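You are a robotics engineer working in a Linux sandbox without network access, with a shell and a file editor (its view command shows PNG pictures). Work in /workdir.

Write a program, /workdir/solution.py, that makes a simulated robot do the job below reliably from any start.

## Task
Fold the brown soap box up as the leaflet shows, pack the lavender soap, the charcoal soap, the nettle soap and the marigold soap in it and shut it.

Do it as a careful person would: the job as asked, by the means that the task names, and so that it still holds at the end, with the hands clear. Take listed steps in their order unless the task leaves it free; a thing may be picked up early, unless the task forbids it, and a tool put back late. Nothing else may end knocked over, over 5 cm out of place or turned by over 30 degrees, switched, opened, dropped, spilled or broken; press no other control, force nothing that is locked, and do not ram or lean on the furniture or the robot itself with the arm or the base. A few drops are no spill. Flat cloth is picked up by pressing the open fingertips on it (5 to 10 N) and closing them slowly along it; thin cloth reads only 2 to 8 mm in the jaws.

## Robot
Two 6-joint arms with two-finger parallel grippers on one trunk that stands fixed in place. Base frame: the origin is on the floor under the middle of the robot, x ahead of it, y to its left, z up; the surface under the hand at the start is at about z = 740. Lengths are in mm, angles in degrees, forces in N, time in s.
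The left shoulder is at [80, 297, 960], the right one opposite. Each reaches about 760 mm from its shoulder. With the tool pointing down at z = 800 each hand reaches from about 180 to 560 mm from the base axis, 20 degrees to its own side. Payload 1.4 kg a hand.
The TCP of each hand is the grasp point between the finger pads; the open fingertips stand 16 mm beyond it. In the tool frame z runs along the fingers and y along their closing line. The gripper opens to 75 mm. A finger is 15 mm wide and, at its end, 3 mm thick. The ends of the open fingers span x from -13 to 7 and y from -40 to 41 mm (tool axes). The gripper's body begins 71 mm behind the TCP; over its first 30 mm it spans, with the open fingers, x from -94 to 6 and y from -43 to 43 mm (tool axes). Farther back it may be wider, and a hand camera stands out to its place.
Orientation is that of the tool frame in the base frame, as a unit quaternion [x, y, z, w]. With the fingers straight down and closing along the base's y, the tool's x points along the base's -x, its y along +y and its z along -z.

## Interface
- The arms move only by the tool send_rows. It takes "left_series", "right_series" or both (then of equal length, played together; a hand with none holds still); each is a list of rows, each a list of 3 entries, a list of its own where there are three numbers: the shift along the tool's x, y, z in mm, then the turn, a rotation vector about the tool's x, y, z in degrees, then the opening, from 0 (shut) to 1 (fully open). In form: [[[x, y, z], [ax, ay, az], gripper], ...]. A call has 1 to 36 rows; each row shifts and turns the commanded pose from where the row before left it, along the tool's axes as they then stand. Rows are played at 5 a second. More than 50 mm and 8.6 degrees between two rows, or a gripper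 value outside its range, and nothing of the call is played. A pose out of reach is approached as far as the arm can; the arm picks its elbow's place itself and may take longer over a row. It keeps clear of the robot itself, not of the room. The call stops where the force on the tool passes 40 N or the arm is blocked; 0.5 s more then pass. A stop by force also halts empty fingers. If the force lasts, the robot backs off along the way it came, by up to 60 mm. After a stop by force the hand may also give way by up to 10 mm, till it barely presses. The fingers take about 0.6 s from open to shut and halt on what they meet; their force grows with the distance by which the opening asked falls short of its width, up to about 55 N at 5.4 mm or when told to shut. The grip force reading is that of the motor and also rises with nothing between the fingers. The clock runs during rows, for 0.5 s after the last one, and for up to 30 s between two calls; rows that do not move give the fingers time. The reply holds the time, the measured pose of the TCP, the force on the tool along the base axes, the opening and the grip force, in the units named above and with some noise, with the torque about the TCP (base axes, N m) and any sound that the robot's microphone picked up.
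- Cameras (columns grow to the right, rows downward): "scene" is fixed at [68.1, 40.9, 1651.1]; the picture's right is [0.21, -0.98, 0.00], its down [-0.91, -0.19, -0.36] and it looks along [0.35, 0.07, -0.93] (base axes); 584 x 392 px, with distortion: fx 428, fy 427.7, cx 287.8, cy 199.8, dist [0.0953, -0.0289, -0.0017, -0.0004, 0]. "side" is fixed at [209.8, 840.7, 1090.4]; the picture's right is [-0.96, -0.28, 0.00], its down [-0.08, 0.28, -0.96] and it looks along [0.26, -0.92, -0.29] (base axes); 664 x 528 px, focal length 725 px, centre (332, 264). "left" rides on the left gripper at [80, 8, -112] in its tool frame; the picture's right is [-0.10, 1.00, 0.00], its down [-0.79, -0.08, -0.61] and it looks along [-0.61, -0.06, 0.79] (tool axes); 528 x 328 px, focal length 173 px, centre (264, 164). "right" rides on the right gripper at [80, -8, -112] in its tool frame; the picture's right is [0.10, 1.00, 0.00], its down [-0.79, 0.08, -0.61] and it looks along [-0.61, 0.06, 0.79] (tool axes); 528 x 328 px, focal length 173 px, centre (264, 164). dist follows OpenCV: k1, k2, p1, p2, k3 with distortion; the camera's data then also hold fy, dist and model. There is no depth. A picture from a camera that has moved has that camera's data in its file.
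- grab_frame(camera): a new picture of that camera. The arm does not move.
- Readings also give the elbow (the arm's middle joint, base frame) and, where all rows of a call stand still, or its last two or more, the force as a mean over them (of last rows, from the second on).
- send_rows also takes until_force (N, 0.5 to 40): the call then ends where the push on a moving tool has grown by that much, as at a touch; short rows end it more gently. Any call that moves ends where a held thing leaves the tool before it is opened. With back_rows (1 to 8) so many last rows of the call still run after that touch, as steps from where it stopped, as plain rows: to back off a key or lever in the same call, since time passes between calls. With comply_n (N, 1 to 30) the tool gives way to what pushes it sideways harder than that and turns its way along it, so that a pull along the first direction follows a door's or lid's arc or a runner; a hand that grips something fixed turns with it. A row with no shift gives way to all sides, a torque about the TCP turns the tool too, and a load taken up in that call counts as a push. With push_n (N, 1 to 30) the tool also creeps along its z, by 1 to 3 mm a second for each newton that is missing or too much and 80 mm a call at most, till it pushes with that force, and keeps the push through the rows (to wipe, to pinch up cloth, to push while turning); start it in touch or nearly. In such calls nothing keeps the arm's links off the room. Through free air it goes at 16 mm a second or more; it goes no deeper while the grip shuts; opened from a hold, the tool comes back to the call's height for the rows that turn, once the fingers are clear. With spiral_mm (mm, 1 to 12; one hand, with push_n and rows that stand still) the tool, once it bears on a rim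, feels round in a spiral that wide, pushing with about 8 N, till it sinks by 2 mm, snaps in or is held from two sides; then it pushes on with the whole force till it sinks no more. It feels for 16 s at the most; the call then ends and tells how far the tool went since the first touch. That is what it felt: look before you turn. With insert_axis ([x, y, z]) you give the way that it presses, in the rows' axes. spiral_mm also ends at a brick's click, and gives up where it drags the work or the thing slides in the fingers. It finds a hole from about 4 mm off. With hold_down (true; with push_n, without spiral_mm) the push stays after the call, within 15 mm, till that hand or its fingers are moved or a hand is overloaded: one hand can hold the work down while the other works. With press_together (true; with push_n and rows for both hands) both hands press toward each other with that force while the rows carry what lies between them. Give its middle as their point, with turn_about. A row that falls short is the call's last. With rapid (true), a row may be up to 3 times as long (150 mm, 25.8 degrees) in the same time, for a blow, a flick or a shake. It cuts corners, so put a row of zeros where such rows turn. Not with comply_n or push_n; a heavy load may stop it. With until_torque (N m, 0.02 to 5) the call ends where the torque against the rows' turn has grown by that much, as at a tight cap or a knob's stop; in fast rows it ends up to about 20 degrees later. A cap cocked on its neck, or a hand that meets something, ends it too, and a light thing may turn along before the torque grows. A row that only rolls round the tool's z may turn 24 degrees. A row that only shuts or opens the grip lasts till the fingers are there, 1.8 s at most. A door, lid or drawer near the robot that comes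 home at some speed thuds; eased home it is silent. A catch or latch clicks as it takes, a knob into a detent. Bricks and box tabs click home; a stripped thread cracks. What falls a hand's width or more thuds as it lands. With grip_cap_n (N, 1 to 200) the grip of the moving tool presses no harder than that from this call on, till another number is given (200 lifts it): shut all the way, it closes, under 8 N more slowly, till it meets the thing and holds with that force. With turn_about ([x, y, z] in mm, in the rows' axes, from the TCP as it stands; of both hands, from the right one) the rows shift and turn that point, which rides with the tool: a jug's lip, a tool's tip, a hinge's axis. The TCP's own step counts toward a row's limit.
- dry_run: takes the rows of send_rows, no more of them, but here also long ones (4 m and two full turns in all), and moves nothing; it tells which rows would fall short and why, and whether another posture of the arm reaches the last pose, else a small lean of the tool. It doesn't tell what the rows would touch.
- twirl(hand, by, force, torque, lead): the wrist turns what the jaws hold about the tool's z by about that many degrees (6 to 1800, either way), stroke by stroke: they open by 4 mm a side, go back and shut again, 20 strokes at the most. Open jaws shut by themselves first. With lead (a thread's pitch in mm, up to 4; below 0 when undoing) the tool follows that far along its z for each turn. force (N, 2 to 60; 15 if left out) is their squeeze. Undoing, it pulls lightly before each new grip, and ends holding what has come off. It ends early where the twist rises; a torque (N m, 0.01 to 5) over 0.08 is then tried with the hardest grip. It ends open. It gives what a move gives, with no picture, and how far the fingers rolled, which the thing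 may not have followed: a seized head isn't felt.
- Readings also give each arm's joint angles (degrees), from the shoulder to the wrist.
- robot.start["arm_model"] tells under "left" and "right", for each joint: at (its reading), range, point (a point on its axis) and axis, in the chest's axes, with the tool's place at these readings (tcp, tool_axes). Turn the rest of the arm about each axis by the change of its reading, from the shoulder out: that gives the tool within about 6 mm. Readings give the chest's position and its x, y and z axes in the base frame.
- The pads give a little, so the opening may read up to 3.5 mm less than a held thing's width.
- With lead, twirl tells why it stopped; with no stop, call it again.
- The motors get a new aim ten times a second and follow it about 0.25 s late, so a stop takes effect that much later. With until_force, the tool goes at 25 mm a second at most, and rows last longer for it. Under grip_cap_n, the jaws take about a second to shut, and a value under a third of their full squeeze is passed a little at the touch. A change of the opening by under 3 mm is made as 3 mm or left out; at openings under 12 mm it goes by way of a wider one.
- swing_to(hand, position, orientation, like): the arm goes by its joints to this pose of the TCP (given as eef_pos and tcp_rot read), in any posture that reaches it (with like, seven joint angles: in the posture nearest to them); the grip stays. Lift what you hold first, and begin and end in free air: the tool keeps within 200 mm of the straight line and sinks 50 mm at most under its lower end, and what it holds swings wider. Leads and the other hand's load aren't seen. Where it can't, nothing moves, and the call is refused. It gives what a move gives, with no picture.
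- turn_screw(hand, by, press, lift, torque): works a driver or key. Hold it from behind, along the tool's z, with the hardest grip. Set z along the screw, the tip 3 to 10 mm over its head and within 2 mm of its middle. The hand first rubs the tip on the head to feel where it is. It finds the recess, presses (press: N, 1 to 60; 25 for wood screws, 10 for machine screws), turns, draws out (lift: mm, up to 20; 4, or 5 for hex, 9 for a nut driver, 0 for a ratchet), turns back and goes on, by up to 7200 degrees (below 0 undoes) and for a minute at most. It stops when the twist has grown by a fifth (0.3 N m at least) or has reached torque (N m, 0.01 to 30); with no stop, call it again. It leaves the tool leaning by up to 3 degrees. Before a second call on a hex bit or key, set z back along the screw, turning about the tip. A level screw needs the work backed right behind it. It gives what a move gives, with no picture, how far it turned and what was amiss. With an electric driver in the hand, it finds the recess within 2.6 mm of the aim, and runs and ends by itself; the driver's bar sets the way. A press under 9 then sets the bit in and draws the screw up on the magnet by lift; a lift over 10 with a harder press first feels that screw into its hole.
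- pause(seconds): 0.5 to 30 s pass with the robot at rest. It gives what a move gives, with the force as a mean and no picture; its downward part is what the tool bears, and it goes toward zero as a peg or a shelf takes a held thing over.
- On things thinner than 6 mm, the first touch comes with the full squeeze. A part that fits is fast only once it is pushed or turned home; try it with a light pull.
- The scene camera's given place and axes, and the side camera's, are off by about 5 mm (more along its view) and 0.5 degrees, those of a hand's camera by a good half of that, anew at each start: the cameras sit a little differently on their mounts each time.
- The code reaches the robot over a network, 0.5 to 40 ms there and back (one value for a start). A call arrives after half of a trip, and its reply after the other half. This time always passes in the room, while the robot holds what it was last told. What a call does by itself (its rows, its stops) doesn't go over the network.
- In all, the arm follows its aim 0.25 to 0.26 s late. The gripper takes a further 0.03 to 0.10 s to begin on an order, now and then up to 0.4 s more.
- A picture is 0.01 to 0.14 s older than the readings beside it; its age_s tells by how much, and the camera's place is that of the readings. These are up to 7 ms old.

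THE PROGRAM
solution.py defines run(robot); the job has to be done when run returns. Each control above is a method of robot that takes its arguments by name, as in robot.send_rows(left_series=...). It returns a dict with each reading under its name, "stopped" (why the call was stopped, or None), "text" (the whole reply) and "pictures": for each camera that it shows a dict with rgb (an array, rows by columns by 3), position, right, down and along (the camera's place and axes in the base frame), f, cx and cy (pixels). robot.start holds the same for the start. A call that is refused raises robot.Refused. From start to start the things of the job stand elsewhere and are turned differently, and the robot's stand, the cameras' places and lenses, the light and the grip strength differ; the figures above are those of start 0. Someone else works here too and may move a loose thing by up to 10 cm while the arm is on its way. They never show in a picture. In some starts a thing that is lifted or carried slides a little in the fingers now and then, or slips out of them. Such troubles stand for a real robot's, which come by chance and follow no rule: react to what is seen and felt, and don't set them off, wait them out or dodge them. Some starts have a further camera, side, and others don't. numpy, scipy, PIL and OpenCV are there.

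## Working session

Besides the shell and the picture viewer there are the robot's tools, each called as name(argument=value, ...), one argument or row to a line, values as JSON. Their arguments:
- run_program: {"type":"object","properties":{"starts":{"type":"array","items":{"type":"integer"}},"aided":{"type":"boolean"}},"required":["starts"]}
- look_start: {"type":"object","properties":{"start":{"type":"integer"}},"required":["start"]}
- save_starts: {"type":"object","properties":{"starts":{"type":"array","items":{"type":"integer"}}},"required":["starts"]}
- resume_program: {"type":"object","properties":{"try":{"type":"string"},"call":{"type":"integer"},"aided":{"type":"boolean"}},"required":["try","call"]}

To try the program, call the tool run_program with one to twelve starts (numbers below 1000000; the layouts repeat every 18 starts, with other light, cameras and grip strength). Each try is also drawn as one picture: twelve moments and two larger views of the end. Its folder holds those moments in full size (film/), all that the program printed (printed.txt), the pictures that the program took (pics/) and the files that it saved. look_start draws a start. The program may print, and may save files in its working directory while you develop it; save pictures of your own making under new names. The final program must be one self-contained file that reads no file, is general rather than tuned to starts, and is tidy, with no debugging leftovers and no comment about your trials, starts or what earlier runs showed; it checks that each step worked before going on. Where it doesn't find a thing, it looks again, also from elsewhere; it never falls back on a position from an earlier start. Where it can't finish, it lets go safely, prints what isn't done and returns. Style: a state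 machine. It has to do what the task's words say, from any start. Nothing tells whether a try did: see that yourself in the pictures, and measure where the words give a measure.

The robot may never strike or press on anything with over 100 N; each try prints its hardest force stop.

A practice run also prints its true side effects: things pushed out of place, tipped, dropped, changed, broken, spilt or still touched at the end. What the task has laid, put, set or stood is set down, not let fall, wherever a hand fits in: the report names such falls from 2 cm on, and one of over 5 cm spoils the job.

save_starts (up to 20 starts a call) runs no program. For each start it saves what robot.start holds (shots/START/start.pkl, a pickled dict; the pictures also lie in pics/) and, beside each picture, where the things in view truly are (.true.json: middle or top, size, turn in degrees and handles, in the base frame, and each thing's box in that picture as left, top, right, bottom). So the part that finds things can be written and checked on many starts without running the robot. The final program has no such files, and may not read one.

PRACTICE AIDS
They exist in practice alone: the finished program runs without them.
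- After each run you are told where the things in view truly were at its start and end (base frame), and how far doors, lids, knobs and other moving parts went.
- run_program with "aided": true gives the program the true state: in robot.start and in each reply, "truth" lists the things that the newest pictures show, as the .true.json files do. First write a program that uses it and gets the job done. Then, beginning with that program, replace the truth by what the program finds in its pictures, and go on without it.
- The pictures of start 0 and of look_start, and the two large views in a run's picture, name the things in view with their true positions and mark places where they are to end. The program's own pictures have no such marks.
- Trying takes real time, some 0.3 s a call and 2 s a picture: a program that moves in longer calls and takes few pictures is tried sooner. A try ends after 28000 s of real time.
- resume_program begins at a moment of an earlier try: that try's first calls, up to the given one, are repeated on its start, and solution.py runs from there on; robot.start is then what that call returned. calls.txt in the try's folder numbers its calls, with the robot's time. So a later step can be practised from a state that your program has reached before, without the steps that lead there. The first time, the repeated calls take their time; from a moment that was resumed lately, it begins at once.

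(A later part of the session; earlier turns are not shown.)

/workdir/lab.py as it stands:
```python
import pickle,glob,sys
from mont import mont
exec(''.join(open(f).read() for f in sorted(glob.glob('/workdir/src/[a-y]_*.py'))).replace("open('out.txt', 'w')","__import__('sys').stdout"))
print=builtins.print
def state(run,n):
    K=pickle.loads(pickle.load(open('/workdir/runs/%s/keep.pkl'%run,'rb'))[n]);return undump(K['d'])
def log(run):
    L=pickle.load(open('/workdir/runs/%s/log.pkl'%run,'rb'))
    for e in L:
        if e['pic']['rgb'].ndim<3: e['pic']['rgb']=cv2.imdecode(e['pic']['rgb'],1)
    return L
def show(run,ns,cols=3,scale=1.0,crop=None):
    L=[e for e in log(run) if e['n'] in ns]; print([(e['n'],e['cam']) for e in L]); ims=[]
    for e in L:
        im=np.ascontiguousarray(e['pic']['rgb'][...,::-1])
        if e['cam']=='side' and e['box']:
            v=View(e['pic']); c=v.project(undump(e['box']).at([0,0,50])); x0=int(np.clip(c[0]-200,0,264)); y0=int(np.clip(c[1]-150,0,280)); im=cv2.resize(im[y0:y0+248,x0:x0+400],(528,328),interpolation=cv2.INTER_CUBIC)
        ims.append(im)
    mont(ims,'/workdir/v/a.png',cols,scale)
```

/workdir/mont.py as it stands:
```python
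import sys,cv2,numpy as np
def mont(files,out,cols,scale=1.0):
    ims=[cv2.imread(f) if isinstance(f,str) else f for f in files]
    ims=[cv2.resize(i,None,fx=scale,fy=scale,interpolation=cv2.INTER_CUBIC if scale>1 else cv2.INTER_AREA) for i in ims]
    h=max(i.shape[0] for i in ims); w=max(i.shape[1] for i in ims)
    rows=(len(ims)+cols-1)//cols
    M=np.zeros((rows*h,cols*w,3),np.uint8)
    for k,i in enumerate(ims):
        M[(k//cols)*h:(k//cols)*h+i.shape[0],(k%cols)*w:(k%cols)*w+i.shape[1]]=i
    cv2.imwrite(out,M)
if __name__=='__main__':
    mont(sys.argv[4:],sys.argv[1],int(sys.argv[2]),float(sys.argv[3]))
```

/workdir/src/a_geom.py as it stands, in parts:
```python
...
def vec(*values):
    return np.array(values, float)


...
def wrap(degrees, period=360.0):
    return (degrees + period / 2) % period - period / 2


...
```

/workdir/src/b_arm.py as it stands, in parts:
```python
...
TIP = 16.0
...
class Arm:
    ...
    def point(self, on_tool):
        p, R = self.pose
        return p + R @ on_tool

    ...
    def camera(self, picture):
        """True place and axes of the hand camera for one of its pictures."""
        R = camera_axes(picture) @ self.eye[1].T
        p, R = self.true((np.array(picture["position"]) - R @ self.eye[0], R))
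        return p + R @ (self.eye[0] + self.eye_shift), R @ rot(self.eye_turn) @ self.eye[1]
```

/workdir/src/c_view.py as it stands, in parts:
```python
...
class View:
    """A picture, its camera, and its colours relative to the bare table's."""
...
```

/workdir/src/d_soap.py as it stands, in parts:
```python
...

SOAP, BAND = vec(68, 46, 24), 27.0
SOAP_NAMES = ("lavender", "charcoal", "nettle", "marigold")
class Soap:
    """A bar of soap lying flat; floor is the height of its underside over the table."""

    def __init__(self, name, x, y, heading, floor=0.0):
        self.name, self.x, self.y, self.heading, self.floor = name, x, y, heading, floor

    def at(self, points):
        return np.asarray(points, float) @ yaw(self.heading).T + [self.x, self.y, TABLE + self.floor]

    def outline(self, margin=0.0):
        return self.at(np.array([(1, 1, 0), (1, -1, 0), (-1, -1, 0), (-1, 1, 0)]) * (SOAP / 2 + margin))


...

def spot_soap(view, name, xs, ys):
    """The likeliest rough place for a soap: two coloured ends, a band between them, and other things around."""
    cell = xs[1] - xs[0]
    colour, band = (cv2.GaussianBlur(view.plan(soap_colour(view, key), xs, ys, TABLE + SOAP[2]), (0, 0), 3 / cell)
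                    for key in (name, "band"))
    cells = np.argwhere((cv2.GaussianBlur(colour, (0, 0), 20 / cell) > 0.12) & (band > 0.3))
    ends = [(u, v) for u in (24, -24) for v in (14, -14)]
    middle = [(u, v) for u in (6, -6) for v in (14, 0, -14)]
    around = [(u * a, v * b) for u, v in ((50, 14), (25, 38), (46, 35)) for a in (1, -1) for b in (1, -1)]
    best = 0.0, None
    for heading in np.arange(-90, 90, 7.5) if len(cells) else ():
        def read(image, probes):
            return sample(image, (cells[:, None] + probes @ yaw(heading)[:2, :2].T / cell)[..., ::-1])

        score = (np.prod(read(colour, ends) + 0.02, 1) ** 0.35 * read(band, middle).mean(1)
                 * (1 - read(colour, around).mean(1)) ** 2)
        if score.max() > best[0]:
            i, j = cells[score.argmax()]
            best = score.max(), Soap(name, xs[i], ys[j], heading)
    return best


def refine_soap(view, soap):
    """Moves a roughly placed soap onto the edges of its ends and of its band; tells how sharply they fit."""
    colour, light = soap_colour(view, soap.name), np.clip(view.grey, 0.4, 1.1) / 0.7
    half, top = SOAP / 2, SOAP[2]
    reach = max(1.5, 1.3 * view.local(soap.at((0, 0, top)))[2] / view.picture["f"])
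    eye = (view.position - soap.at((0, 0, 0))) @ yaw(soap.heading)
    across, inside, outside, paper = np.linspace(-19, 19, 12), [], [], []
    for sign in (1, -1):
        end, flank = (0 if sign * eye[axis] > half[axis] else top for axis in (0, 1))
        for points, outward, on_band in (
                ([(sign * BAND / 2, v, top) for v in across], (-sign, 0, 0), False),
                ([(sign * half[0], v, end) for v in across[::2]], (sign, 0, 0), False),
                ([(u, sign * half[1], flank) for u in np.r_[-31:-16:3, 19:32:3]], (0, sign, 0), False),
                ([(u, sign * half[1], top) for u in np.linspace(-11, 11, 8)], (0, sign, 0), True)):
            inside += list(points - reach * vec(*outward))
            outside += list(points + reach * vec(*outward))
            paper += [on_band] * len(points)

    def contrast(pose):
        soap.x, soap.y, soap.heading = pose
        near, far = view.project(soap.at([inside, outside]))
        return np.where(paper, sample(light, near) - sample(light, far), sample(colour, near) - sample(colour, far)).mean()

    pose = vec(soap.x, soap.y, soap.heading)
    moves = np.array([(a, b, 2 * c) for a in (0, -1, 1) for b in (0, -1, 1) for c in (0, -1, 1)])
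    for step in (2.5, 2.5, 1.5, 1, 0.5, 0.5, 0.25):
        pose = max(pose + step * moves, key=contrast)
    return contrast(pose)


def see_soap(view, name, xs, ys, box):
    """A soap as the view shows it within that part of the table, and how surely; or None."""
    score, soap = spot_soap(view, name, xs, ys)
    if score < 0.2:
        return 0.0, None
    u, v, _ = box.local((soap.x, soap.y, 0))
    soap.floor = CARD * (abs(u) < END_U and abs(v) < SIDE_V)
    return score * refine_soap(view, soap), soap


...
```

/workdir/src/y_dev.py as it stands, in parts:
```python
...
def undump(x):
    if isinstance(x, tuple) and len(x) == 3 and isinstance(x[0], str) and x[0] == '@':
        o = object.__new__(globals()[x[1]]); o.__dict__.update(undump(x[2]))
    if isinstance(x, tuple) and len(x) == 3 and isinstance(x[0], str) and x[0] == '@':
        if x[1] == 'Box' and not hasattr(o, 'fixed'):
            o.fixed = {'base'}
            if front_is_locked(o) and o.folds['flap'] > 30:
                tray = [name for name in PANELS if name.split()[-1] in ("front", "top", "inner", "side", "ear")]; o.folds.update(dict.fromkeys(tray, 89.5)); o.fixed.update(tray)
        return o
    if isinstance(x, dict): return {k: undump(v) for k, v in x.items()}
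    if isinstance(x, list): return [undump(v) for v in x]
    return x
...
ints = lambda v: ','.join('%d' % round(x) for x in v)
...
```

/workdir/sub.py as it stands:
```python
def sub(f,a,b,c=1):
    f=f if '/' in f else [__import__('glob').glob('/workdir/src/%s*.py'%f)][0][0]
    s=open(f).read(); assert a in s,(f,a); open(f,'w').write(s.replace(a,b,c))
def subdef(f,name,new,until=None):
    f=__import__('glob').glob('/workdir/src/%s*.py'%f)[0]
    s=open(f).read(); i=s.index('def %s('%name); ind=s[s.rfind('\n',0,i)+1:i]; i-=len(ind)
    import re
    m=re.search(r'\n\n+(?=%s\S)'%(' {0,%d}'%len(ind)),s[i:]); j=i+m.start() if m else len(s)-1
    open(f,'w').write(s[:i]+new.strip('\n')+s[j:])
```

```bash
cd /workdir; cat ts.py; python3 - <<'EOF'
from sub import *
# --- soaps with a size
sub('d_s','''SOAP, BAND = vec(68, 46, 24), 27.0''','''FLAT, ON_EDGE, BAND = (68, 46, 24), (68, 24, 46), 27.0''')
sub('d_s','''    """A bar of soap lying flat; floor is the height of its underside over the table."""

    def __init__(self, name, x, y, heading, floor=0.0):
        self.name, self.x, self.y, self.heading, self.floor = name, x, y, heading, floor
''','''    """A bar of soap, lying flat or on edge; floor is the height of its underside over the table."""

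    def __init__(self, name, x, y, heading, floor=0.0, size=FLAT):
        self.name, self.x, self.y, self.heading, self.floor, self.size = name, x, y, heading, floor, size
''')
sub('d_s','* (SOAP / 2 + margin))','* (vec(*self.size) / 2 + margin))')
sub('d_s','def spot_soap(view, name, xs, ys):','def spot_soap(view, name, size, xs, ys):')
sub('d_s','''    cell = xs[1] - xs[0]
''','''    cell, half = xs[1] - xs[0], size[1] / 2
''')
sub('d_s','TABLE + SOAP[2]), (0, 0)','TABLE + size[2]), (0, 0)')
sub('d_s','''    ends = [(u, v) for u in (24, -24) for v in (14, -14)]
    middle = [(u, v) for u in (6, -6) for v in (14, 0, -14)]
    around = [(u * a, v * b) for u, v in ((50, 14), (25, 38), (46, 35)) for a in (1, -1) for b in (1, -1)]
''','''    ends = [(u, v * half) for u in (24, -24) for v in (0.6, -0.6)]
    middle = [(u, v * half) for u in (6, -6) for v in (0.6, 0, -0.6)]
    around = [(u * a, v * b) for u, v in ((50, 0.6 * half), (25, half + 15), (46, half + 12))
              for a in (1, -1) for b in (1, -1)]
''')
sub('d_s','Soap(name, xs[i], ys[j], heading)','Soap(name, xs[i], ys[j], heading, size=size)')
sub('d_s','half, top = SOAP / 2, SOAP[2]','half, top = vec(*soap.size) / 2, soap.size[2]')
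sub('d_s','np.linspace(-19, 19, 12)','np.linspace(-1, 1, 12) * (half[1] - 4)')
sub('d_s','def see_soap(view, name, xs, ys, box):','def see_soap(view, name, size, xs, ys, box):')
sub('d_s','spot_soap(view, name, xs, ys)\n    if','spot_soap(view, name, size, xs, ys)\n    if')
sub('y_','''        if x[1] == 'Box' and not''','''        if x[1] == 'Soap' and not hasattr(o, 'size'): o.size = FLAT
        if x[1] == 'Box' and not''')
EOF
export OMP_NUM_THREADS=1 OPENBLAS_NUM_THREADS=1; cat > te.py <<'EOF'
from lab import *
# score of flat / on-edge models in hover views and scene views
for run in sys.argv[1:]:
    L=log(run); last=None
    for e in L:
        if not e['soaps'] or e['cam']=='side': continue
        box=undump(e['box']); arms=undump(e['arms'])
        if e['cam']=='scene':
            if e['n']%7: continue
            view=View(e['pic'],e['scene']); names=SOAP_NAMES
        else:
            if e['tag']!='carry_soap': continue
            arm=arms[e['cam']=='right']; view=View(e['pic'],arm.camera(e['pic'])); p=arm.point(vec(0,0,TIP))
            names=[n for n in SOAP_NAMES if np.linalg.norm(vec(*e['T'][n+' soap']['centre'][:2])-p[:2])<45 and 70<p[2]-740<110]
        for n in names:
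            t=e['T'][n+' soap']; near=np.arange(-90,90,2.0 if e['cam']!='scene' else 3.0)
            if n+' soap' not in e['seen']: continue
            r=[see_soap(view,n,size,t['centre'][0]+near,t['centre'][1]+near,box) for size in (FLAT,ON_EDGE)]
            k=int(t['tilt']>45)
            if k or r[1][0]>0.75*r[0][0]: print(run[-2:],e['n'],e['cam'],n[:3],'EDGE' if k else 'flat','%.2f %.2f'%(r[0][0],r[1][0]),[ints((s.x-t['centre'][0],s.y-t['centre'][1],wrap(s.heading-t['yaw'],180))) if s else None for _,s in r])
            else: print('.',end='')
EOF
time python3 te.py 087_start49 087_start22 087_start28 087_start30 087_start41 087_start38
```

```text
from lab import *
import dev,time
def test(v,T,box,tag,off=None,edge=150):
    xs, ys = np.arange(edge, 790, 3.0), np.arange(-520, 520, 3.0); o=[]
    for n in SOAP_NAMES:
        sc,s=see_soap(v,n,xs,ys,box); t=T.get(n+' soap')
        if s is None: o.append('%s -'%n[0]); continue
        if not t: o.append('%s %.2f ?'%(n[0],sc)); continue
        x,y,h=warp(off,*t['centre'][:2],t['yaw']) if off else (*t['centre'][:2],t['yaw'])
        e=vec(s.x-x,s.y-y,wrap(s.heading-h,180))
        o.append('%s %.2f '%(n[0],sc)+('FALSE(%d,%d)'%(s.x,s.y) if np.hypot(*e[:2])>25 else ints(e)))
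    print(tag,' | '.join(o))
if __name__=='__main__':
  for a in sys.argv[1:]:
    if a=='shots':
        for s in range(18):
            d,T=dev.load(s); v=View(d['pictures']['scene']); b=T['brown soap box']; box=Box(*b['centre'][:2],wrap(b['yaw']+90)); ok=place_camera(v,box,False); test(v,T,box,'%d %s'%(s,'' if ok else 'nocal'))
    else:
        K=pickle.load(open('/workdir/runs/%s/keep.pkl'%a,'rb')); d=undump(pickle.loads(K[max(K)])['d']); L=log(a)
        for i,e in enumerate(L):
            if not e['box'] or e['scene'] is None: continue
            if e['cam']=='scene' and L[i-1]['n']!=e['n']-2: v=View(e['pic'],e['scene'])
            elif e['cam'] in('left','right') and e['tag']=='carry_soap' and min(abs(x['n']-e['n']) for x in L if x is not e)>1: v=View(e['pic'],undump(e['arms'])[e['cam']=='right'].camera(e['pic']))
            else: continue
            test(v,e['T'],undump(e['box']),'%s %d %s'%(a,e['n'],e['cam']),d.get('off'),d['edge'])
...........49 519 right mar flat 0.49 0.41 ['0,-8,0', '-13,-3,0']
...49 581 scene net EDGE 0.17 0.63 ['14,-10,4', '2,-6,2']
.49 591 right net EDGE 0.08 0.61 ['12,-27,4', '3,-6,0']
..49 609 scene net EDGE 0.17 0.62 ['13,-10,4', '2,-6,2']
.49 619 right net EDGE 0.04 0.64 ['20,-18,0', '2,-7,0']
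..49 637 scene net EDGE 0.17 0.63 ['14,-10,4', '2,-6,2']
.49 647 right net EDGE 0.06 0.59 ['22,-14,4', '2,-7,1']
..49 665 scene net EDGE 0.16 0.62 ['14,-10,4', '2,-6,2']
.49 675 right net EDGE 0.07 0.63 ['12,-27,4', '2,-7,0']
..49 693 scene net EDGE 0.16 0.62 ['14,-10,4', '2,-6,2']
.49 703 right net EDGE 0.09 0.65 ['18,-9,1', '2,-7,0']
..49 721 scene net EDGE 0.17 0.63 ['13,-10,4', '2,-6,2']
.49 731 right net EDGE 0.04 0.63 ['17,-20,2', '2,-6,0']
.22 49 scene cha flat 0.44 0.42 ['0,1,0', '2,-2,0']
.22 49 scene mar flat 0.19 0.41 ['-2,-1,-2', '4,5,1']
..22 189 scene cha flat 0.45 0.40 ['0,0,0', '2,-2,0']
.22 189 scene mar flat 0.14 0.35 ['-2,-1,-2', '4,5,0']
.22 441 scene cha flat 0.45 0.37 ['0,0,0', '3,-2,0']
.22 441 scene mar flat 0.00 0.28 [None, '4,5,2']
.22 462 scene cha flat 0.44 0.38 ['0,1,0', '3,-2,0']
.22 462 scene mar flat 0.11 0.31 ['-2,-1,-2', '4,5,1']
....22 490 scene mar flat 0.13 0.34 ['-2,0,-2', '4,5,1']
...22 553 scene cha flat 0.44 0.37 ['0,1,0', '2,-2,0']
.22 553 scene mar flat 0.12 0.31 ['-2,-1,-2', '4,5,0']
.......28 371 scene cha flat 0.46 0.36 ['0,3,0', '-3,10,2']
...28 483 scene cha flat 0.47 0.36 ['0,3,0', '-3,10,2']
.....................30 98 scene cha flat 0.33 0.25 ['-1,1,0', '4,6,0']
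...30 175 scene cha flat 0.34 0.27 ['-1,0,0', '4,6,0']
...30 308 scene cha flat 0.37 0.28 ['-1,1,0', '4,6,0']
...30 371 scene cha flat 0.39 0.29 ['-1,0,0', '4,6,0']
...............30 756 scene cha flat 0.70 0.60 ['-2,0,-1', '-6,-2,2']
.................................38 49 scene mar flat 0.30 0.48 ['-2,-1,-2', '1,-4,2']
...38 56 scene mar flat 0.31 0.48 ['-1,-1,-1', '1,-4,2']
...38 63 scene mar flat 0.30 0.48 ['-2,-1,-2', '1,-4,2']
...38 77 scene mar flat 0.32 0.48 ['-2,-1,-2', '1,-4,2']
...38 91 scene mar flat 0.32 0.48 ['-1,-1,-1', '1,-4,2']
...38 105 scene mar flat 0.33 0.48 ['-1,-1,-1', '1,-4,2']
.38 203 scene cha flat 0.50 0.39 ['-1,0,0', '-4,0,-4']
.38 203 scene mar flat 0.43 0.51 ['-1,-1,-1', '1,-4,2']
...38 322 scene mar flat 0.30 0.48 ['-1,-1,-1', '1,-4,2']
...38 406 scene mar flat 0.27 0.47 ['-2,-1,-2', '1,-4,2']
...38 483 scene mar flat 0.34 0.48 ['-1,-1,-2', '1,-4,2']
...38 518 scene mar flat 0.37 0.49 ['-1,-1,0', '1,-4,2']
.38 560 scene cha flat 0.51 0.42 ['-1,0,-2', '-4,-1,0']
.38 560 scene mar flat 0.30 0.48 ['-2,-1,-2', '1,-4,2']
...38 581 scene mar flat 0.43 0.51 ['-1,-1,-1', '1,-4,3']
......38 819 scene cha flat 0.52 0.42 ['-1,2,0', '5,-6,-1']
.38 819 scene mar flat 0.46 0.52 ['-2,-1,-2', '1,-4,4']
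.38 861 scene lav flat 0.45 0.45 ['4,8,-4', '3,6,0']
..38 861 scene mar flat 0.39 0.50 ['-2,-1,-2', '1,-4,2']
real	0m47.797s
user	0m46.252s
sys	0m1.411s
```

```bash
cd /workdir; wc -l src/*.py; cat src/d_soap.py
```

```text
   120 src/a_geom.py
   168 src/b_arm.py
   110 src/c_view.py
   177 src/d_box.py
   112 src/d_soap.py
   195 src/d_track.py
   204 src/e_rig.py
   159 src/f_setup.py
   380 src/g_fold.py
   148 src/h_soap.py
   197 src/i_shut.py
   212 src/j_main.py
   177 src/y_dev.py
  2359 total


# ---------------------------------------------------------------- the soaps

FLAT, ON_EDGE, BAND = (68, 46, 24), (68, 24, 46), 27.0
SOAP_NAMES = ("lavender", "charcoal", "nettle", "marigold")


class Soap:
    """A bar of soap, lying flat or on edge; floor is the height of its underside over the table."""

    def __init__(self, name, x, y, heading, floor=0.0, size=FLAT):
        self.name, self.x, self.y, self.heading, self.floor, self.size = name, x, y, heading, floor, size

    def at(self, points):
        return np.asarray(points, float) @ yaw(self.heading).T + [self.x, self.y, TABLE + self.floor]

    def outline(self, margin=0.0):
        return self.at(np.array([(1, 1, 0), (1, -1, 0), (-1, -1, 0), (-1, 1, 0)]) * (vec(*self.size) / 2 + margin))


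def soap_colour(view, name):
    """From 0 to 1, how much each pixel looks like that soap, or like the paper band round it."""
    warm, green, grey = view.warm, view.green, view.grey
    tests = {"lavender": (-(green + 0.03) / 0.13, (0.12 - warm) / 0.15),
             "charcoal": ((0.72 - grey) / 0.25, (0.14 - warm) / 0.12, (0.12 - abs(green)) / 0.05),
             "nettle": ((green - 0.04) / 0.12, (0.45 - warm) / 0.15, (warm + 0.2) / 0.1),
             "marigold": ((warm - 0.35) / 0.35, (grey - 0.25) / 0.2, (green + 0.03) / 0.06),
             "band": ((grey - 0.5) / 0.3, (0.3 - abs(warm)) / 0.15, (0.12 - abs(green)) / 0.06)}
    return np.clip(np.min(tests[name], 0), 0, 1).astype(np.float32)


def spot_soap(view, name, size, xs, ys):
    """The likeliest rough place for a soap: two coloured ends, a band between them, and other things around."""
    cell, half = xs[1] - xs[0], size[1] / 2
    colour, band = (cv2.GaussianBlur(view.plan(soap_colour(view, key), xs, ys, TABLE + size[2]), (0, 0), 3 / cell)
                    for key in (name, "band"))
    cells = np.argwhere((cv2.GaussianBlur(colour, (0, 0), 20 / cell) > 0.12) & (band > 0.3))
    ends = [(u, v * half) for u in (24, -24) for v in (0.6, -0.6)]
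    middle = [(u, v * half) for u in (6, -6) for v in (0.6, 0, -0.6)]
    around = [(u * a, v * b) for u, v in ((50, 0.6 * half), (25, half + 15), (46, half + 12))
              for a in (1, -1) for b in (1, -1)]
    best = 0.0, None
    for heading in np.arange(-90, 90, 7.5) if len(cells) else ():
        def read(image, probes):
            return sample(image, (cells[:, None] + probes @ yaw(heading)[:2, :2].T / cell)[..., ::-1])

        score = (np.prod(read(colour, ends) + 0.02, 1) ** 0.35 * read(band, middle).mean(1)
                 * (1 - read(colour, around).mean(1)) ** 2)
        if score.max() > best[0]:
            i, j = cells[score.argmax()]
            best = score.max(), Soap(name, xs[i], ys[j], heading, size=size)
    return best


def refine_soap(view, soap):
    """Moves a roughly placed soap onto the edges of its ends and of its band; tells how sharply they fit."""
    colour, light = soap_colour(view, soap.name), np.clip(view.grey, 0.4, 1.1) / 0.7
    half, top = vec(*soap.size) / 2, soap.size[2]
    reach = max(1.5, 1.3 * view.local(soap.at((0, 0, top)))[2] / view.picture["f"])
    eye = (view.position - soap.at((0, 0, 0))) @ yaw(soap.heading)
    across, inside, outside, paper = np.linspace(-1, 1, 12) * (half[1] - 4), [], [], []
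    for sign in (1, -1):
        end, flank = (0 if sign * eye[axis] > half[axis] else top for axis in (0, 1))
        for points, outward, on_band in (
                ([(sign * BAND / 2, v, top) for v in across], (-sign, 0, 0), False),
                ([(sign * half[0], v, end) for v in across[::2]], (sign, 0, 0), False),
                ([(u, sign * half[1], flank) for u in np.r_[-31:-16:3, 19:32:3]], (0, sign, 0), False),
                ([(u, sign * half[1], top) for u in np.linspace(-11, 11, 8)], (0, sign, 0), True)):
            inside += list(points - reach * vec(*outward))
            outside += list(points + reach * vec(*outward))
            paper += [on_band] * len(points)

    def contrast(pose):
        soap.x, soap.y, soap.heading = pose
        near, far = view.project(soap.at([inside, outside]))
        return np.where(paper, sample(light, near) - sample(light, far), sample(colour, near) - sample(colour, far)).mean()

    pose = vec(soap.x, soap.y, soap.heading)
    moves = np.array([(a, b, 2 * c) for a in (0, -1, 1) for b in (0, -1, 1) for c in (0, -1, 1)])
    for step in (2.5, 2.5, 1.5, 1, 0.5, 0.5, 0.25):
        pose = max(pose + step * moves, key=contrast)
    return contrast(pose)


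def see_soap(view, name, size, xs, ys, box):
    """A soap as the view shows it within that part of the table, and how surely; or None."""
    score, soap = spot_soap(view, name, size, xs, ys)
    if score < 0.2:
        return 0.0, None
    u, v, _ = box.local((soap.x, soap.y, 0))
    soap.floor = CARD * (abs(u) < END_U and abs(v) < SIDE_V)
    return score * refine_soap(view, soap), soap


def find_soaps(rig, views):
    """The soaps that the views show, by name."""
    xs, ys, found = np.arange(rig.edge, 790, 3.0), np.arange(-520, 520, 3.0), {}
    for name in SOAP_NAMES:
        score, soap = max((see_soap(view, name, xs, ys, rig.box) for view in views), key=lambda seen: seen[0])
        if score > 0.2:
            found[name] = soap
    return found


def fit_soap(rig, view, soap):
    """The soap as a close view shows it near where it was, or None."""
    near = np.arange(-90, 90, 2.0)
    score, seen = see_soap(view, soap.name, soap.x + near, soap.y + near, rig.box)
    if score > 0.18:
        seen.heading = soap.heading + wrap(seen.heading - soap.heading, 180)
        return seen
```

```bash
cd /workdir; cat src/h_soap.py
```

```text
# ---------------------------------------------------------------- carrying the soaps

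SLOTS = [(36, 43), (36, -43), (-24, 43), (-24, -43)]  # u and v; the soaps lie crosswise
GRASP, CARRY = 11.0, 54.0  # the fingertips over a held soap's underside, and that over the table on its way
HOVER = 75.0  # from so far above its grasp the hand looks at a soap


def grasp(soap, turn, pitch, height=0.0, gap=None, force=(0, 0, 0)):
    return Aim((soap.x, soap.y, TABLE + soap.floor + GRASP + height), orient(soap.heading + turn, pitch), gap,
               force=force)


def handy(arm, soap, turn, pitch):
    """Whether the hand gets round the soap so, clear of the joints' stops and of the robot's own front."""
    for height in (0, CARRY):
        aim = grasp(soap, turn, pitch, height)
        q = arm.joints(aim.tcp, aim.R)
        if slack(q) < 7.5 or q[2] < ELBOW_BEND + 1 or not arm.clear(q):
            return False
    return True


def plan_carry(rig, soap, goals, turns):
    """The handiest arm, goal, turns of the hand against the soap at both ends, and pitch; or None."""
    plans = []
    for arm in rig.arms:
        far = np.hypot(*(vec(soap.x, soap.y) - shoulder(arm.side)[:2])) / 10
        plans += [(far + awkward + pitch, arm, turn, pitch) for turn, awkward in turns
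                  for pitch in (0, 6, 12, 18, 24, 30, 36, 41, 45) if handy(arm, soap, turn, pitch)]
    best = np.inf, None
    for cost, arm, turn, pitch in sorted(plans, key=lambda plan: plan[0]):
        ends = ((cost + 7 * rank, goal, turn + flip) for rank, goal in enumerate(goals) for flip in (0, 180))
        end = next((end for end in ends if end[0] < best[0] and handy(arm, *end[1:], pitch)), None)
        if end and rig.allows(arm, grasp(soap, turn, pitch, HOVER + 8, OPENING), grasp(soap, turn, pitch)):
            best = end[0], (arm, end[1], turn, end[2], pitch)
    return best[1]


def pick_soap(rig, arm, soap, turn, pitch):
    """Looks at the soap from just above and takes it; gives up if it no longer lies where it was seen."""
    rig.swing({arm: [grasp(soap, turn, pitch, HOVER, OPENING)]})
    rig.rest()
    seen = fit_soap(rig, rig.look(arm), soap)
    if not seen or np.hypot(seen.x - soap.x, seen.y - soap.y) > 22 or abs(wrap(seen.heading - soap.heading)) > 14:
        rig.park(arm)
        return False
    soap.x, soap.y, soap.heading = seen.x, seen.y, seen.heading
    width = SOAP[0] if abs(sin(turn)) > 0.7 else SOAP[1] / abs(cos(turn))
    rig.move(arm, grasp(soap, turn, pitch, 28, min(OPENING, width + (10 if soap.floor else 23))))
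    rig.settle(arm, within=1.2)
    rig.trace({arm: [grasp(soap, turn, pitch, 12), grasp(soap, turn, pitch)]}, 4)
    if arm.point(vec(0, 0, TIP))[2] > arm.aim.place[2] + 7:
        raise Trouble("a finger landed on the %s soap" % soap.name)
    rig.grip(0, arm, grip_cap_n=25)
    if abs(arm.width - width) > 9:
        raise Trouble("the %s soap is not in the fingers" % soap.name)
    rig.laden = arm
    rig.move(arm, grasp(soap, turn, pitch, CARRY, 0))
    return True


def bring_soap(rig, arm, start, goal, turn, pitch):
    """Carries the held soap round the lid and lowers it; tells whether it came down all the way."""
    box, way = rig.box, [grasp(goal, turn, pitch, CARRY)]
    (u0, v0, _), (u1, v1, _) = (box.local((soap.x, soap.y, 0)) for soap in (start, goal))
    if max(u0, u1) > 60 and min(abs(v0), abs(v1)) < 100:
        beside = box.at((min(u0, u1), 185 * np.sign(max(v0, v1, key=abs)), GRASP + CARRY))
        way.insert(0, Aim(beside, arm.aim.toward(way[0], 0.6).R))
    rig.move(arm, *way, step=25)
    rig.settle(arm, within=1.2)
    rig.trace({arm: [grasp(goal, turn, pitch, 30), grasp(goal, turn, pitch, 14),
                     grasp(goal, turn, pitch, force=-2 * UP)]}, 3)
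    return arm.point(vec(0, 0, TIP))[2] < arm.aim.place[2] + 9


def carry_soap(rig, soap, plan):
    arm, goal, turn, last, pitch = plan
    if not pick_soap(rig, arm, soap, turn, pitch):
        return
    if not bring_soap(rig, arm, soap, goal, last, pitch):
        rig.move(arm, grasp(goal, last, pitch, CARRY))
        bring_soap(rig, arm, goal, soap, turn, pitch)
        goal = soap
    rig.laden = None
    rig.grip(min(OPENING, arm.width + 9), arm, grip_cap_n=200)
    rig.soaps[soap.name] = goal
    rig.lift(arm, height=110)
    rig.park(arm)


def draw_soap(rig, soap):
    """Slides a soap that cannot be grasped a little toward a handier place, under the shut fingertips."""
    arm = rig.nearer(soap.y)
    start = vec(soap.x, soap.y, TABLE + soap.floor + SOAP[2])
    out = start - shoulder(arm.side)
    way = (vec(420, 250 * arm.side, start[2]) - start) / np.hypot(420 - soap.x, 250 * arm.side - soap.y)
    for turn in (0, 60, -60, 90, -90):
        def aim(ahead, height=0, force=0):
            return Aim(start + ahead * way + height * UP, orient(bearing(*out[:2]) + turn), 0,
                       force=force * (0.6 * way - UP))

        if rig.allows(arm, aim(10, 50), aim(10), aim(80)):
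            rig.swing({arm: [aim(10, 50)]})
            rig.settle(arm)
            rig.move(arm, aim(10), aim(10, 0, 6), aim(80, 0, 6), step=10)
            rig.lift(arm)
            return rig.park(arm)
    raise Trouble("the %s soap cannot be reached" % soap.name)


def put_aside(rig, soap):
    """Takes a soap in whatever way it can be had and sets it down lengthwise on a free, handy spot."""
    goals = [Soap(soap.name, x, y, 0.0) for x, y in free_spots(rig, soap)[:400:16]]
    turns = [(turn + flip, awkward) for flip in (0, 180)
             for turn, awkward in ((0, 0), (15, 20), (-15, 20), (90, 28), (28, 40), (-28, 40))]
    plan = plan_carry(rig, soap, goals, turns)
    if plan:
        carry_soap(rig, soap, plan)
    else:
        draw_soap(rig, soap)


def slot(rig, name, u, v):
    return Soap(name, *rig.box.at((u, v, 0))[:2], rig.box.heading + 90, CARD)


def is_packed(rig, soap):
    """Whether the soap lies flat in a slot, clear of the wings and the flap that are to come down."""
    corners = rig.box.local(soap.outline())
    return (corners[:, 0].min() > -59 and abs(corners[:, 1]).max() < 83.5
            and any((abs(corners.mean(0)[:2] - place) < (8, 9)).all() for place in SLOTS)
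            and abs(wrap(soap.heading - rig.box.heading - 90, 180)) < 12)


def pack_soap(rig, soap):
    """Puts the soap in a free slot, or first somewhere handier."""
    others = raster([other.outline() for other in rig.soaps.values() if other is not soap])
    slots = [slot(rig, soap.name, *place) for place in SLOTS]
    free = [goal for goal in slots if not (others & raster([goal.outline(-4)])).any()]
    side = np.sign(rig.box.local((soap.x, soap.y, 0))[1])
    free.sort(key=lambda goal: np.sign(rig.box.local((goal.x, goal.y, 0))[1]) != side)
    plan = plan_carry(rig, soap, free, [(0, 0), (180, 0)])
    if plan:
        carry_soap(rig, soap, plan)
    else:
        put_aside(rig, soap)
```

```bash
cd /workdir; cat src/f_setup.py
```

```text
# ---------------------------------------------------------------- making ready

CELL = 5.0
XS, YS = np.arange(100, 800, CELL), np.arange(-520, 521, CELL)
SKEW = 11.5  # a blank that lies more askew is turned before it is folded


def survey(rig):
    """Finds the blank, and looks at it from several sides to learn the arms' errors."""
    rig.park()
    rig.scene = None
    scene = rig.overview()
    score, box = find_blank([scene])
    if score < 0.5:
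        score, box = find_blank([scene] + [rig.look(arm) for arm in rig.arms])
    if score < 0.4:
        raise Trouble("the blank is not to be seen")
    rig.box = box
    middle = box.at([20, 0, 0])
    sightings = []
    for arm in rig.arms:
        aims = [Aim((np.clip(middle[0] + x, 340, 430), middle[1] * 0.7 + y * arm.side, TABLE + z),
                    orient(-heading * arm.side, pitch, -roll * arm.side), OPENING, (0, 0, 0))
                for x, y, z, heading, pitch, roll in ((0, 90, 170, 0, 15, 10), (30, 70, 110, 0, 20, 28),
                                                      (0, 20, 110, 35, 5, -15), (-30, 110, 130, 50, 0, 0),
                                                      (-20, 60, 120, 90, 12, 0))]
        pictures = []
        for aim in aims + [rig.lookout(arm)]:
            rig.swing({arm: [aim]})
            rig.rest()
            pictures.append(rig.picture(arm.name))
        rig.park(arm)
        arm.eye_shift = find_eye_shift(arm, pictures)
        for picture in pictures:
            view = View(picture, arm.camera(picture))
            if place_camera(view, box, rough=True):
                sightings.append((arm, picture, (box.local(view.position), yaw(-box.heading) @ view.axes)))
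    if min(sum(seer is arm for seer, _, _ in sightings) for arm in rig.arms) < 3:
        raise Trouble("the hand cameras did not make out the blank")
    if calibrate(rig.arms, box, sightings) > 2.5:
        raise Trouble("the pictures of the blank do not agree")
    scene = rig.overview()
    if place_camera(scene, box, rough=False):
        rig.scene = scene.position, scene.axes
    covered = np.maximum(bare_table(scene), scene.plan(scene.cardness(), XS, YS, TABLE) > 0.5)
    rig.edge = XS[np.flatnonzero((covered[:, abs(YS) < 280].mean(1) < 0.4) & (XS < box.x)).max(initial=0)]
    near = max(SHELF, rig.edge - 40)
    rig.room = near, max(box.outline()[:, 0].max() - 3, near + 455)


def bare_table(view):
    bare = (abs(view.warm) < 0.14) & (abs(view.green) < 0.07) & (view.grey > 0.5)
    return view.plan(bare, XS, YS, TABLE) > 0.5


def stations(rig):
    """x of the box for its back ears, for its front, and for packing and shutting."""
    return min(360, rig.room[1] - BLANK[:, 0].max()), max(395, rig.edge + 178), max(362, rig.edge + 85)


def turning_route(rig, lane):
    """Poses that turn the flat blank lengthwise within the room that there is."""
    box, x, route = rig.box, rig.box.x, []
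    for t in np.linspace(0, 1, int(abs(box.heading) / 5) + 2)[1:]:
        ahead = Box(0, 0, box.heading * (1 - t)).outline()[:, 0]
        x = max(min(x, rig.room[1] - ahead.max()), rig.room[0] - ahead.min())
        route.append(Box(x, box.y + (lane - box.y) * t, box.heading * (1 - t)))
    return route


def raster(polygons):
    image = np.zeros((len(XS), len(YS)), np.uint8)
    for polygon in polygons:
        cells = (polygon[:, 1::-1] - [YS[0], XS[0]]) / CELL
        cv2.fillPoly(image, [np.int32(cells * 16)], 1, shift=4)
    return image > 0


def needed_table(rig, lane):
    """The part of the table that the box and the hands will sweep."""
    def patch(box, u0, u1, v):
        return box.at([(u0, -v, 0), (u0, v, 0), (u1, v, 0), (u1, -v, 0)])

    flat = [rig.box] + (turning_route(rig, lane) if abs(rig.box.heading) > SKEW else [])
    start, places = flat[-1], [Box(x, lane, 0) for x in stations(rig)]
    way = [Box(*(start.pose + (places[0].pose - start.pose) * t)) for t in np.linspace(0, 1, 6)]
    return raster([patch(box, -168, 290, 138) for box in flat[1:]] + [patch(start, -55, 65, 172)]
                  + [patch(box, -168, 290, 128) for box in way + places]
                  + [patch(box, -130, 125, 145) for box in places] + [patch(places[2], 130, 280, 175)])


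def in_the_way(rig, lane):
    needed = needed_table(rig, lane)
    return [soap for soap in rig.soaps.values() if (needed & raster([soap.outline()])).any()]


def choose_lane(rig):
    return min(np.arange(-70, 71, 10.0), key=lambda y: abs(y) / 45 + len(in_the_way(rig, y)) + abs(y - rig.box.y) / 300)


def free_spots(rig, soap):
    """Places on the soap's side of the lane to set it down lengthwise, the handiest first."""
    def roomy(taken, length, width):
        return cv2.dilate(np.uint8(taken), np.ones((int(length / CELL) | 1, int(width / CELL) | 1), np.uint8)) == 0

    own = ~roomy(raster([soap.outline()]), 40, 40)
    others = raster([other.outline() for other in rig.soaps.values() if other.name != soap.name])
    clutter = cv2.medianBlur(np.uint8(~bare_table(rig.overview())), 3) > 0
    free = roomy(clutter & ~own | others, 100, 100) & roomy(needed_table(rig, rig.lane), 86, 64)
    spots = [(XS[i], YS[j]) for i, j in np.argwhere(free)
             if 270 < XS[i] < min(560, rig.room[1] - 30) and (YS[j] - rig.lane) * (soap.y - rig.lane) > 0]
    return sorted(spots, key=lambda p: np.hypot(p[0] - soap.x, p[1] - soap.y) + max(0, abs(p[0] - 400) - 50) * 1.5)


def turn_blank(rig):
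    """Drags the flat blank round by up to 30 degrees under a fingertip of each hand."""
    box, route = rig.box, turning_route(rig, rig.lane)[:6]
    spots = np.array([(u, v * side, CARD) for u, v in ((-139, 65), (-92, 110), (92, 110), (190, 101), (266, 55))
                      for side in (1, -1)])
    places = route[len(route) // 2].at(spots)
    spots = {arm: spots[np.argmax(np.minimum(arm.side * places[:, 1], 200) - 0.7 * abs(places[:, 0] - 400))]
             for arm in rig.arms}

    def aim(arm, pose, height=0, force=(0, 0, 0)):
        return Aim(pose.at(spots[arm]) + height * UP, orient(-45 * arm.side, 12), 0, force=force)

    def dragging(arm, start, end):
        way = end.at(spots[arm]) - start.at(spots[arm])
        return aim(arm, end, 0, 4 * way / max(np.linalg.norm(way), 5) - 7 * UP)

    rig.swing({arm: [aim(arm, box, 60)] for arm in rig.arms})
    rig.together(lambda arm: [aim(arm, box, 12)])
    rig.settle(*rig.arms)
    rig.together(lambda arm: [aim(arm, box, 0, -7 * UP)], 8)
    rig.trace({arm: [dragging(arm, *step) for step in zip([box] + route, route)] for arm in rig.arms}, 4)
    rig.together(lambda arm: [aim(arm, route[-1], 0, -7 * UP)])
    box.x, box.y, box.heading = route[-1].pose
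    rig.lift(*rig.arms)


def shift_box(rig, x):
    """Takes the box by a side wall and slides it to its lane, square to the robot."""
    box = rig.box
    arm = rig.nearer(box.y + rig.lane)

    def aim(gap, rise=0):
        return rig.on_box((0, arm.side * SIDE_V, (30 if "front" in box.fixed else 16) + rise), gap=gap)

    rig.swing({arm: [aim(40, 55)]})
    rig.move(arm, aim(40))
    rig.settle(arm)
    rig.pinch(arm)
    box.x, box.y, box.heading = x, rig.lane, 0.0
    rig.move(arm, aim(0), step=15, turn=4)
    rig.settle(arm, within=1.5)
    rig.grip(26, arm)
    rig.lift(arm)
```

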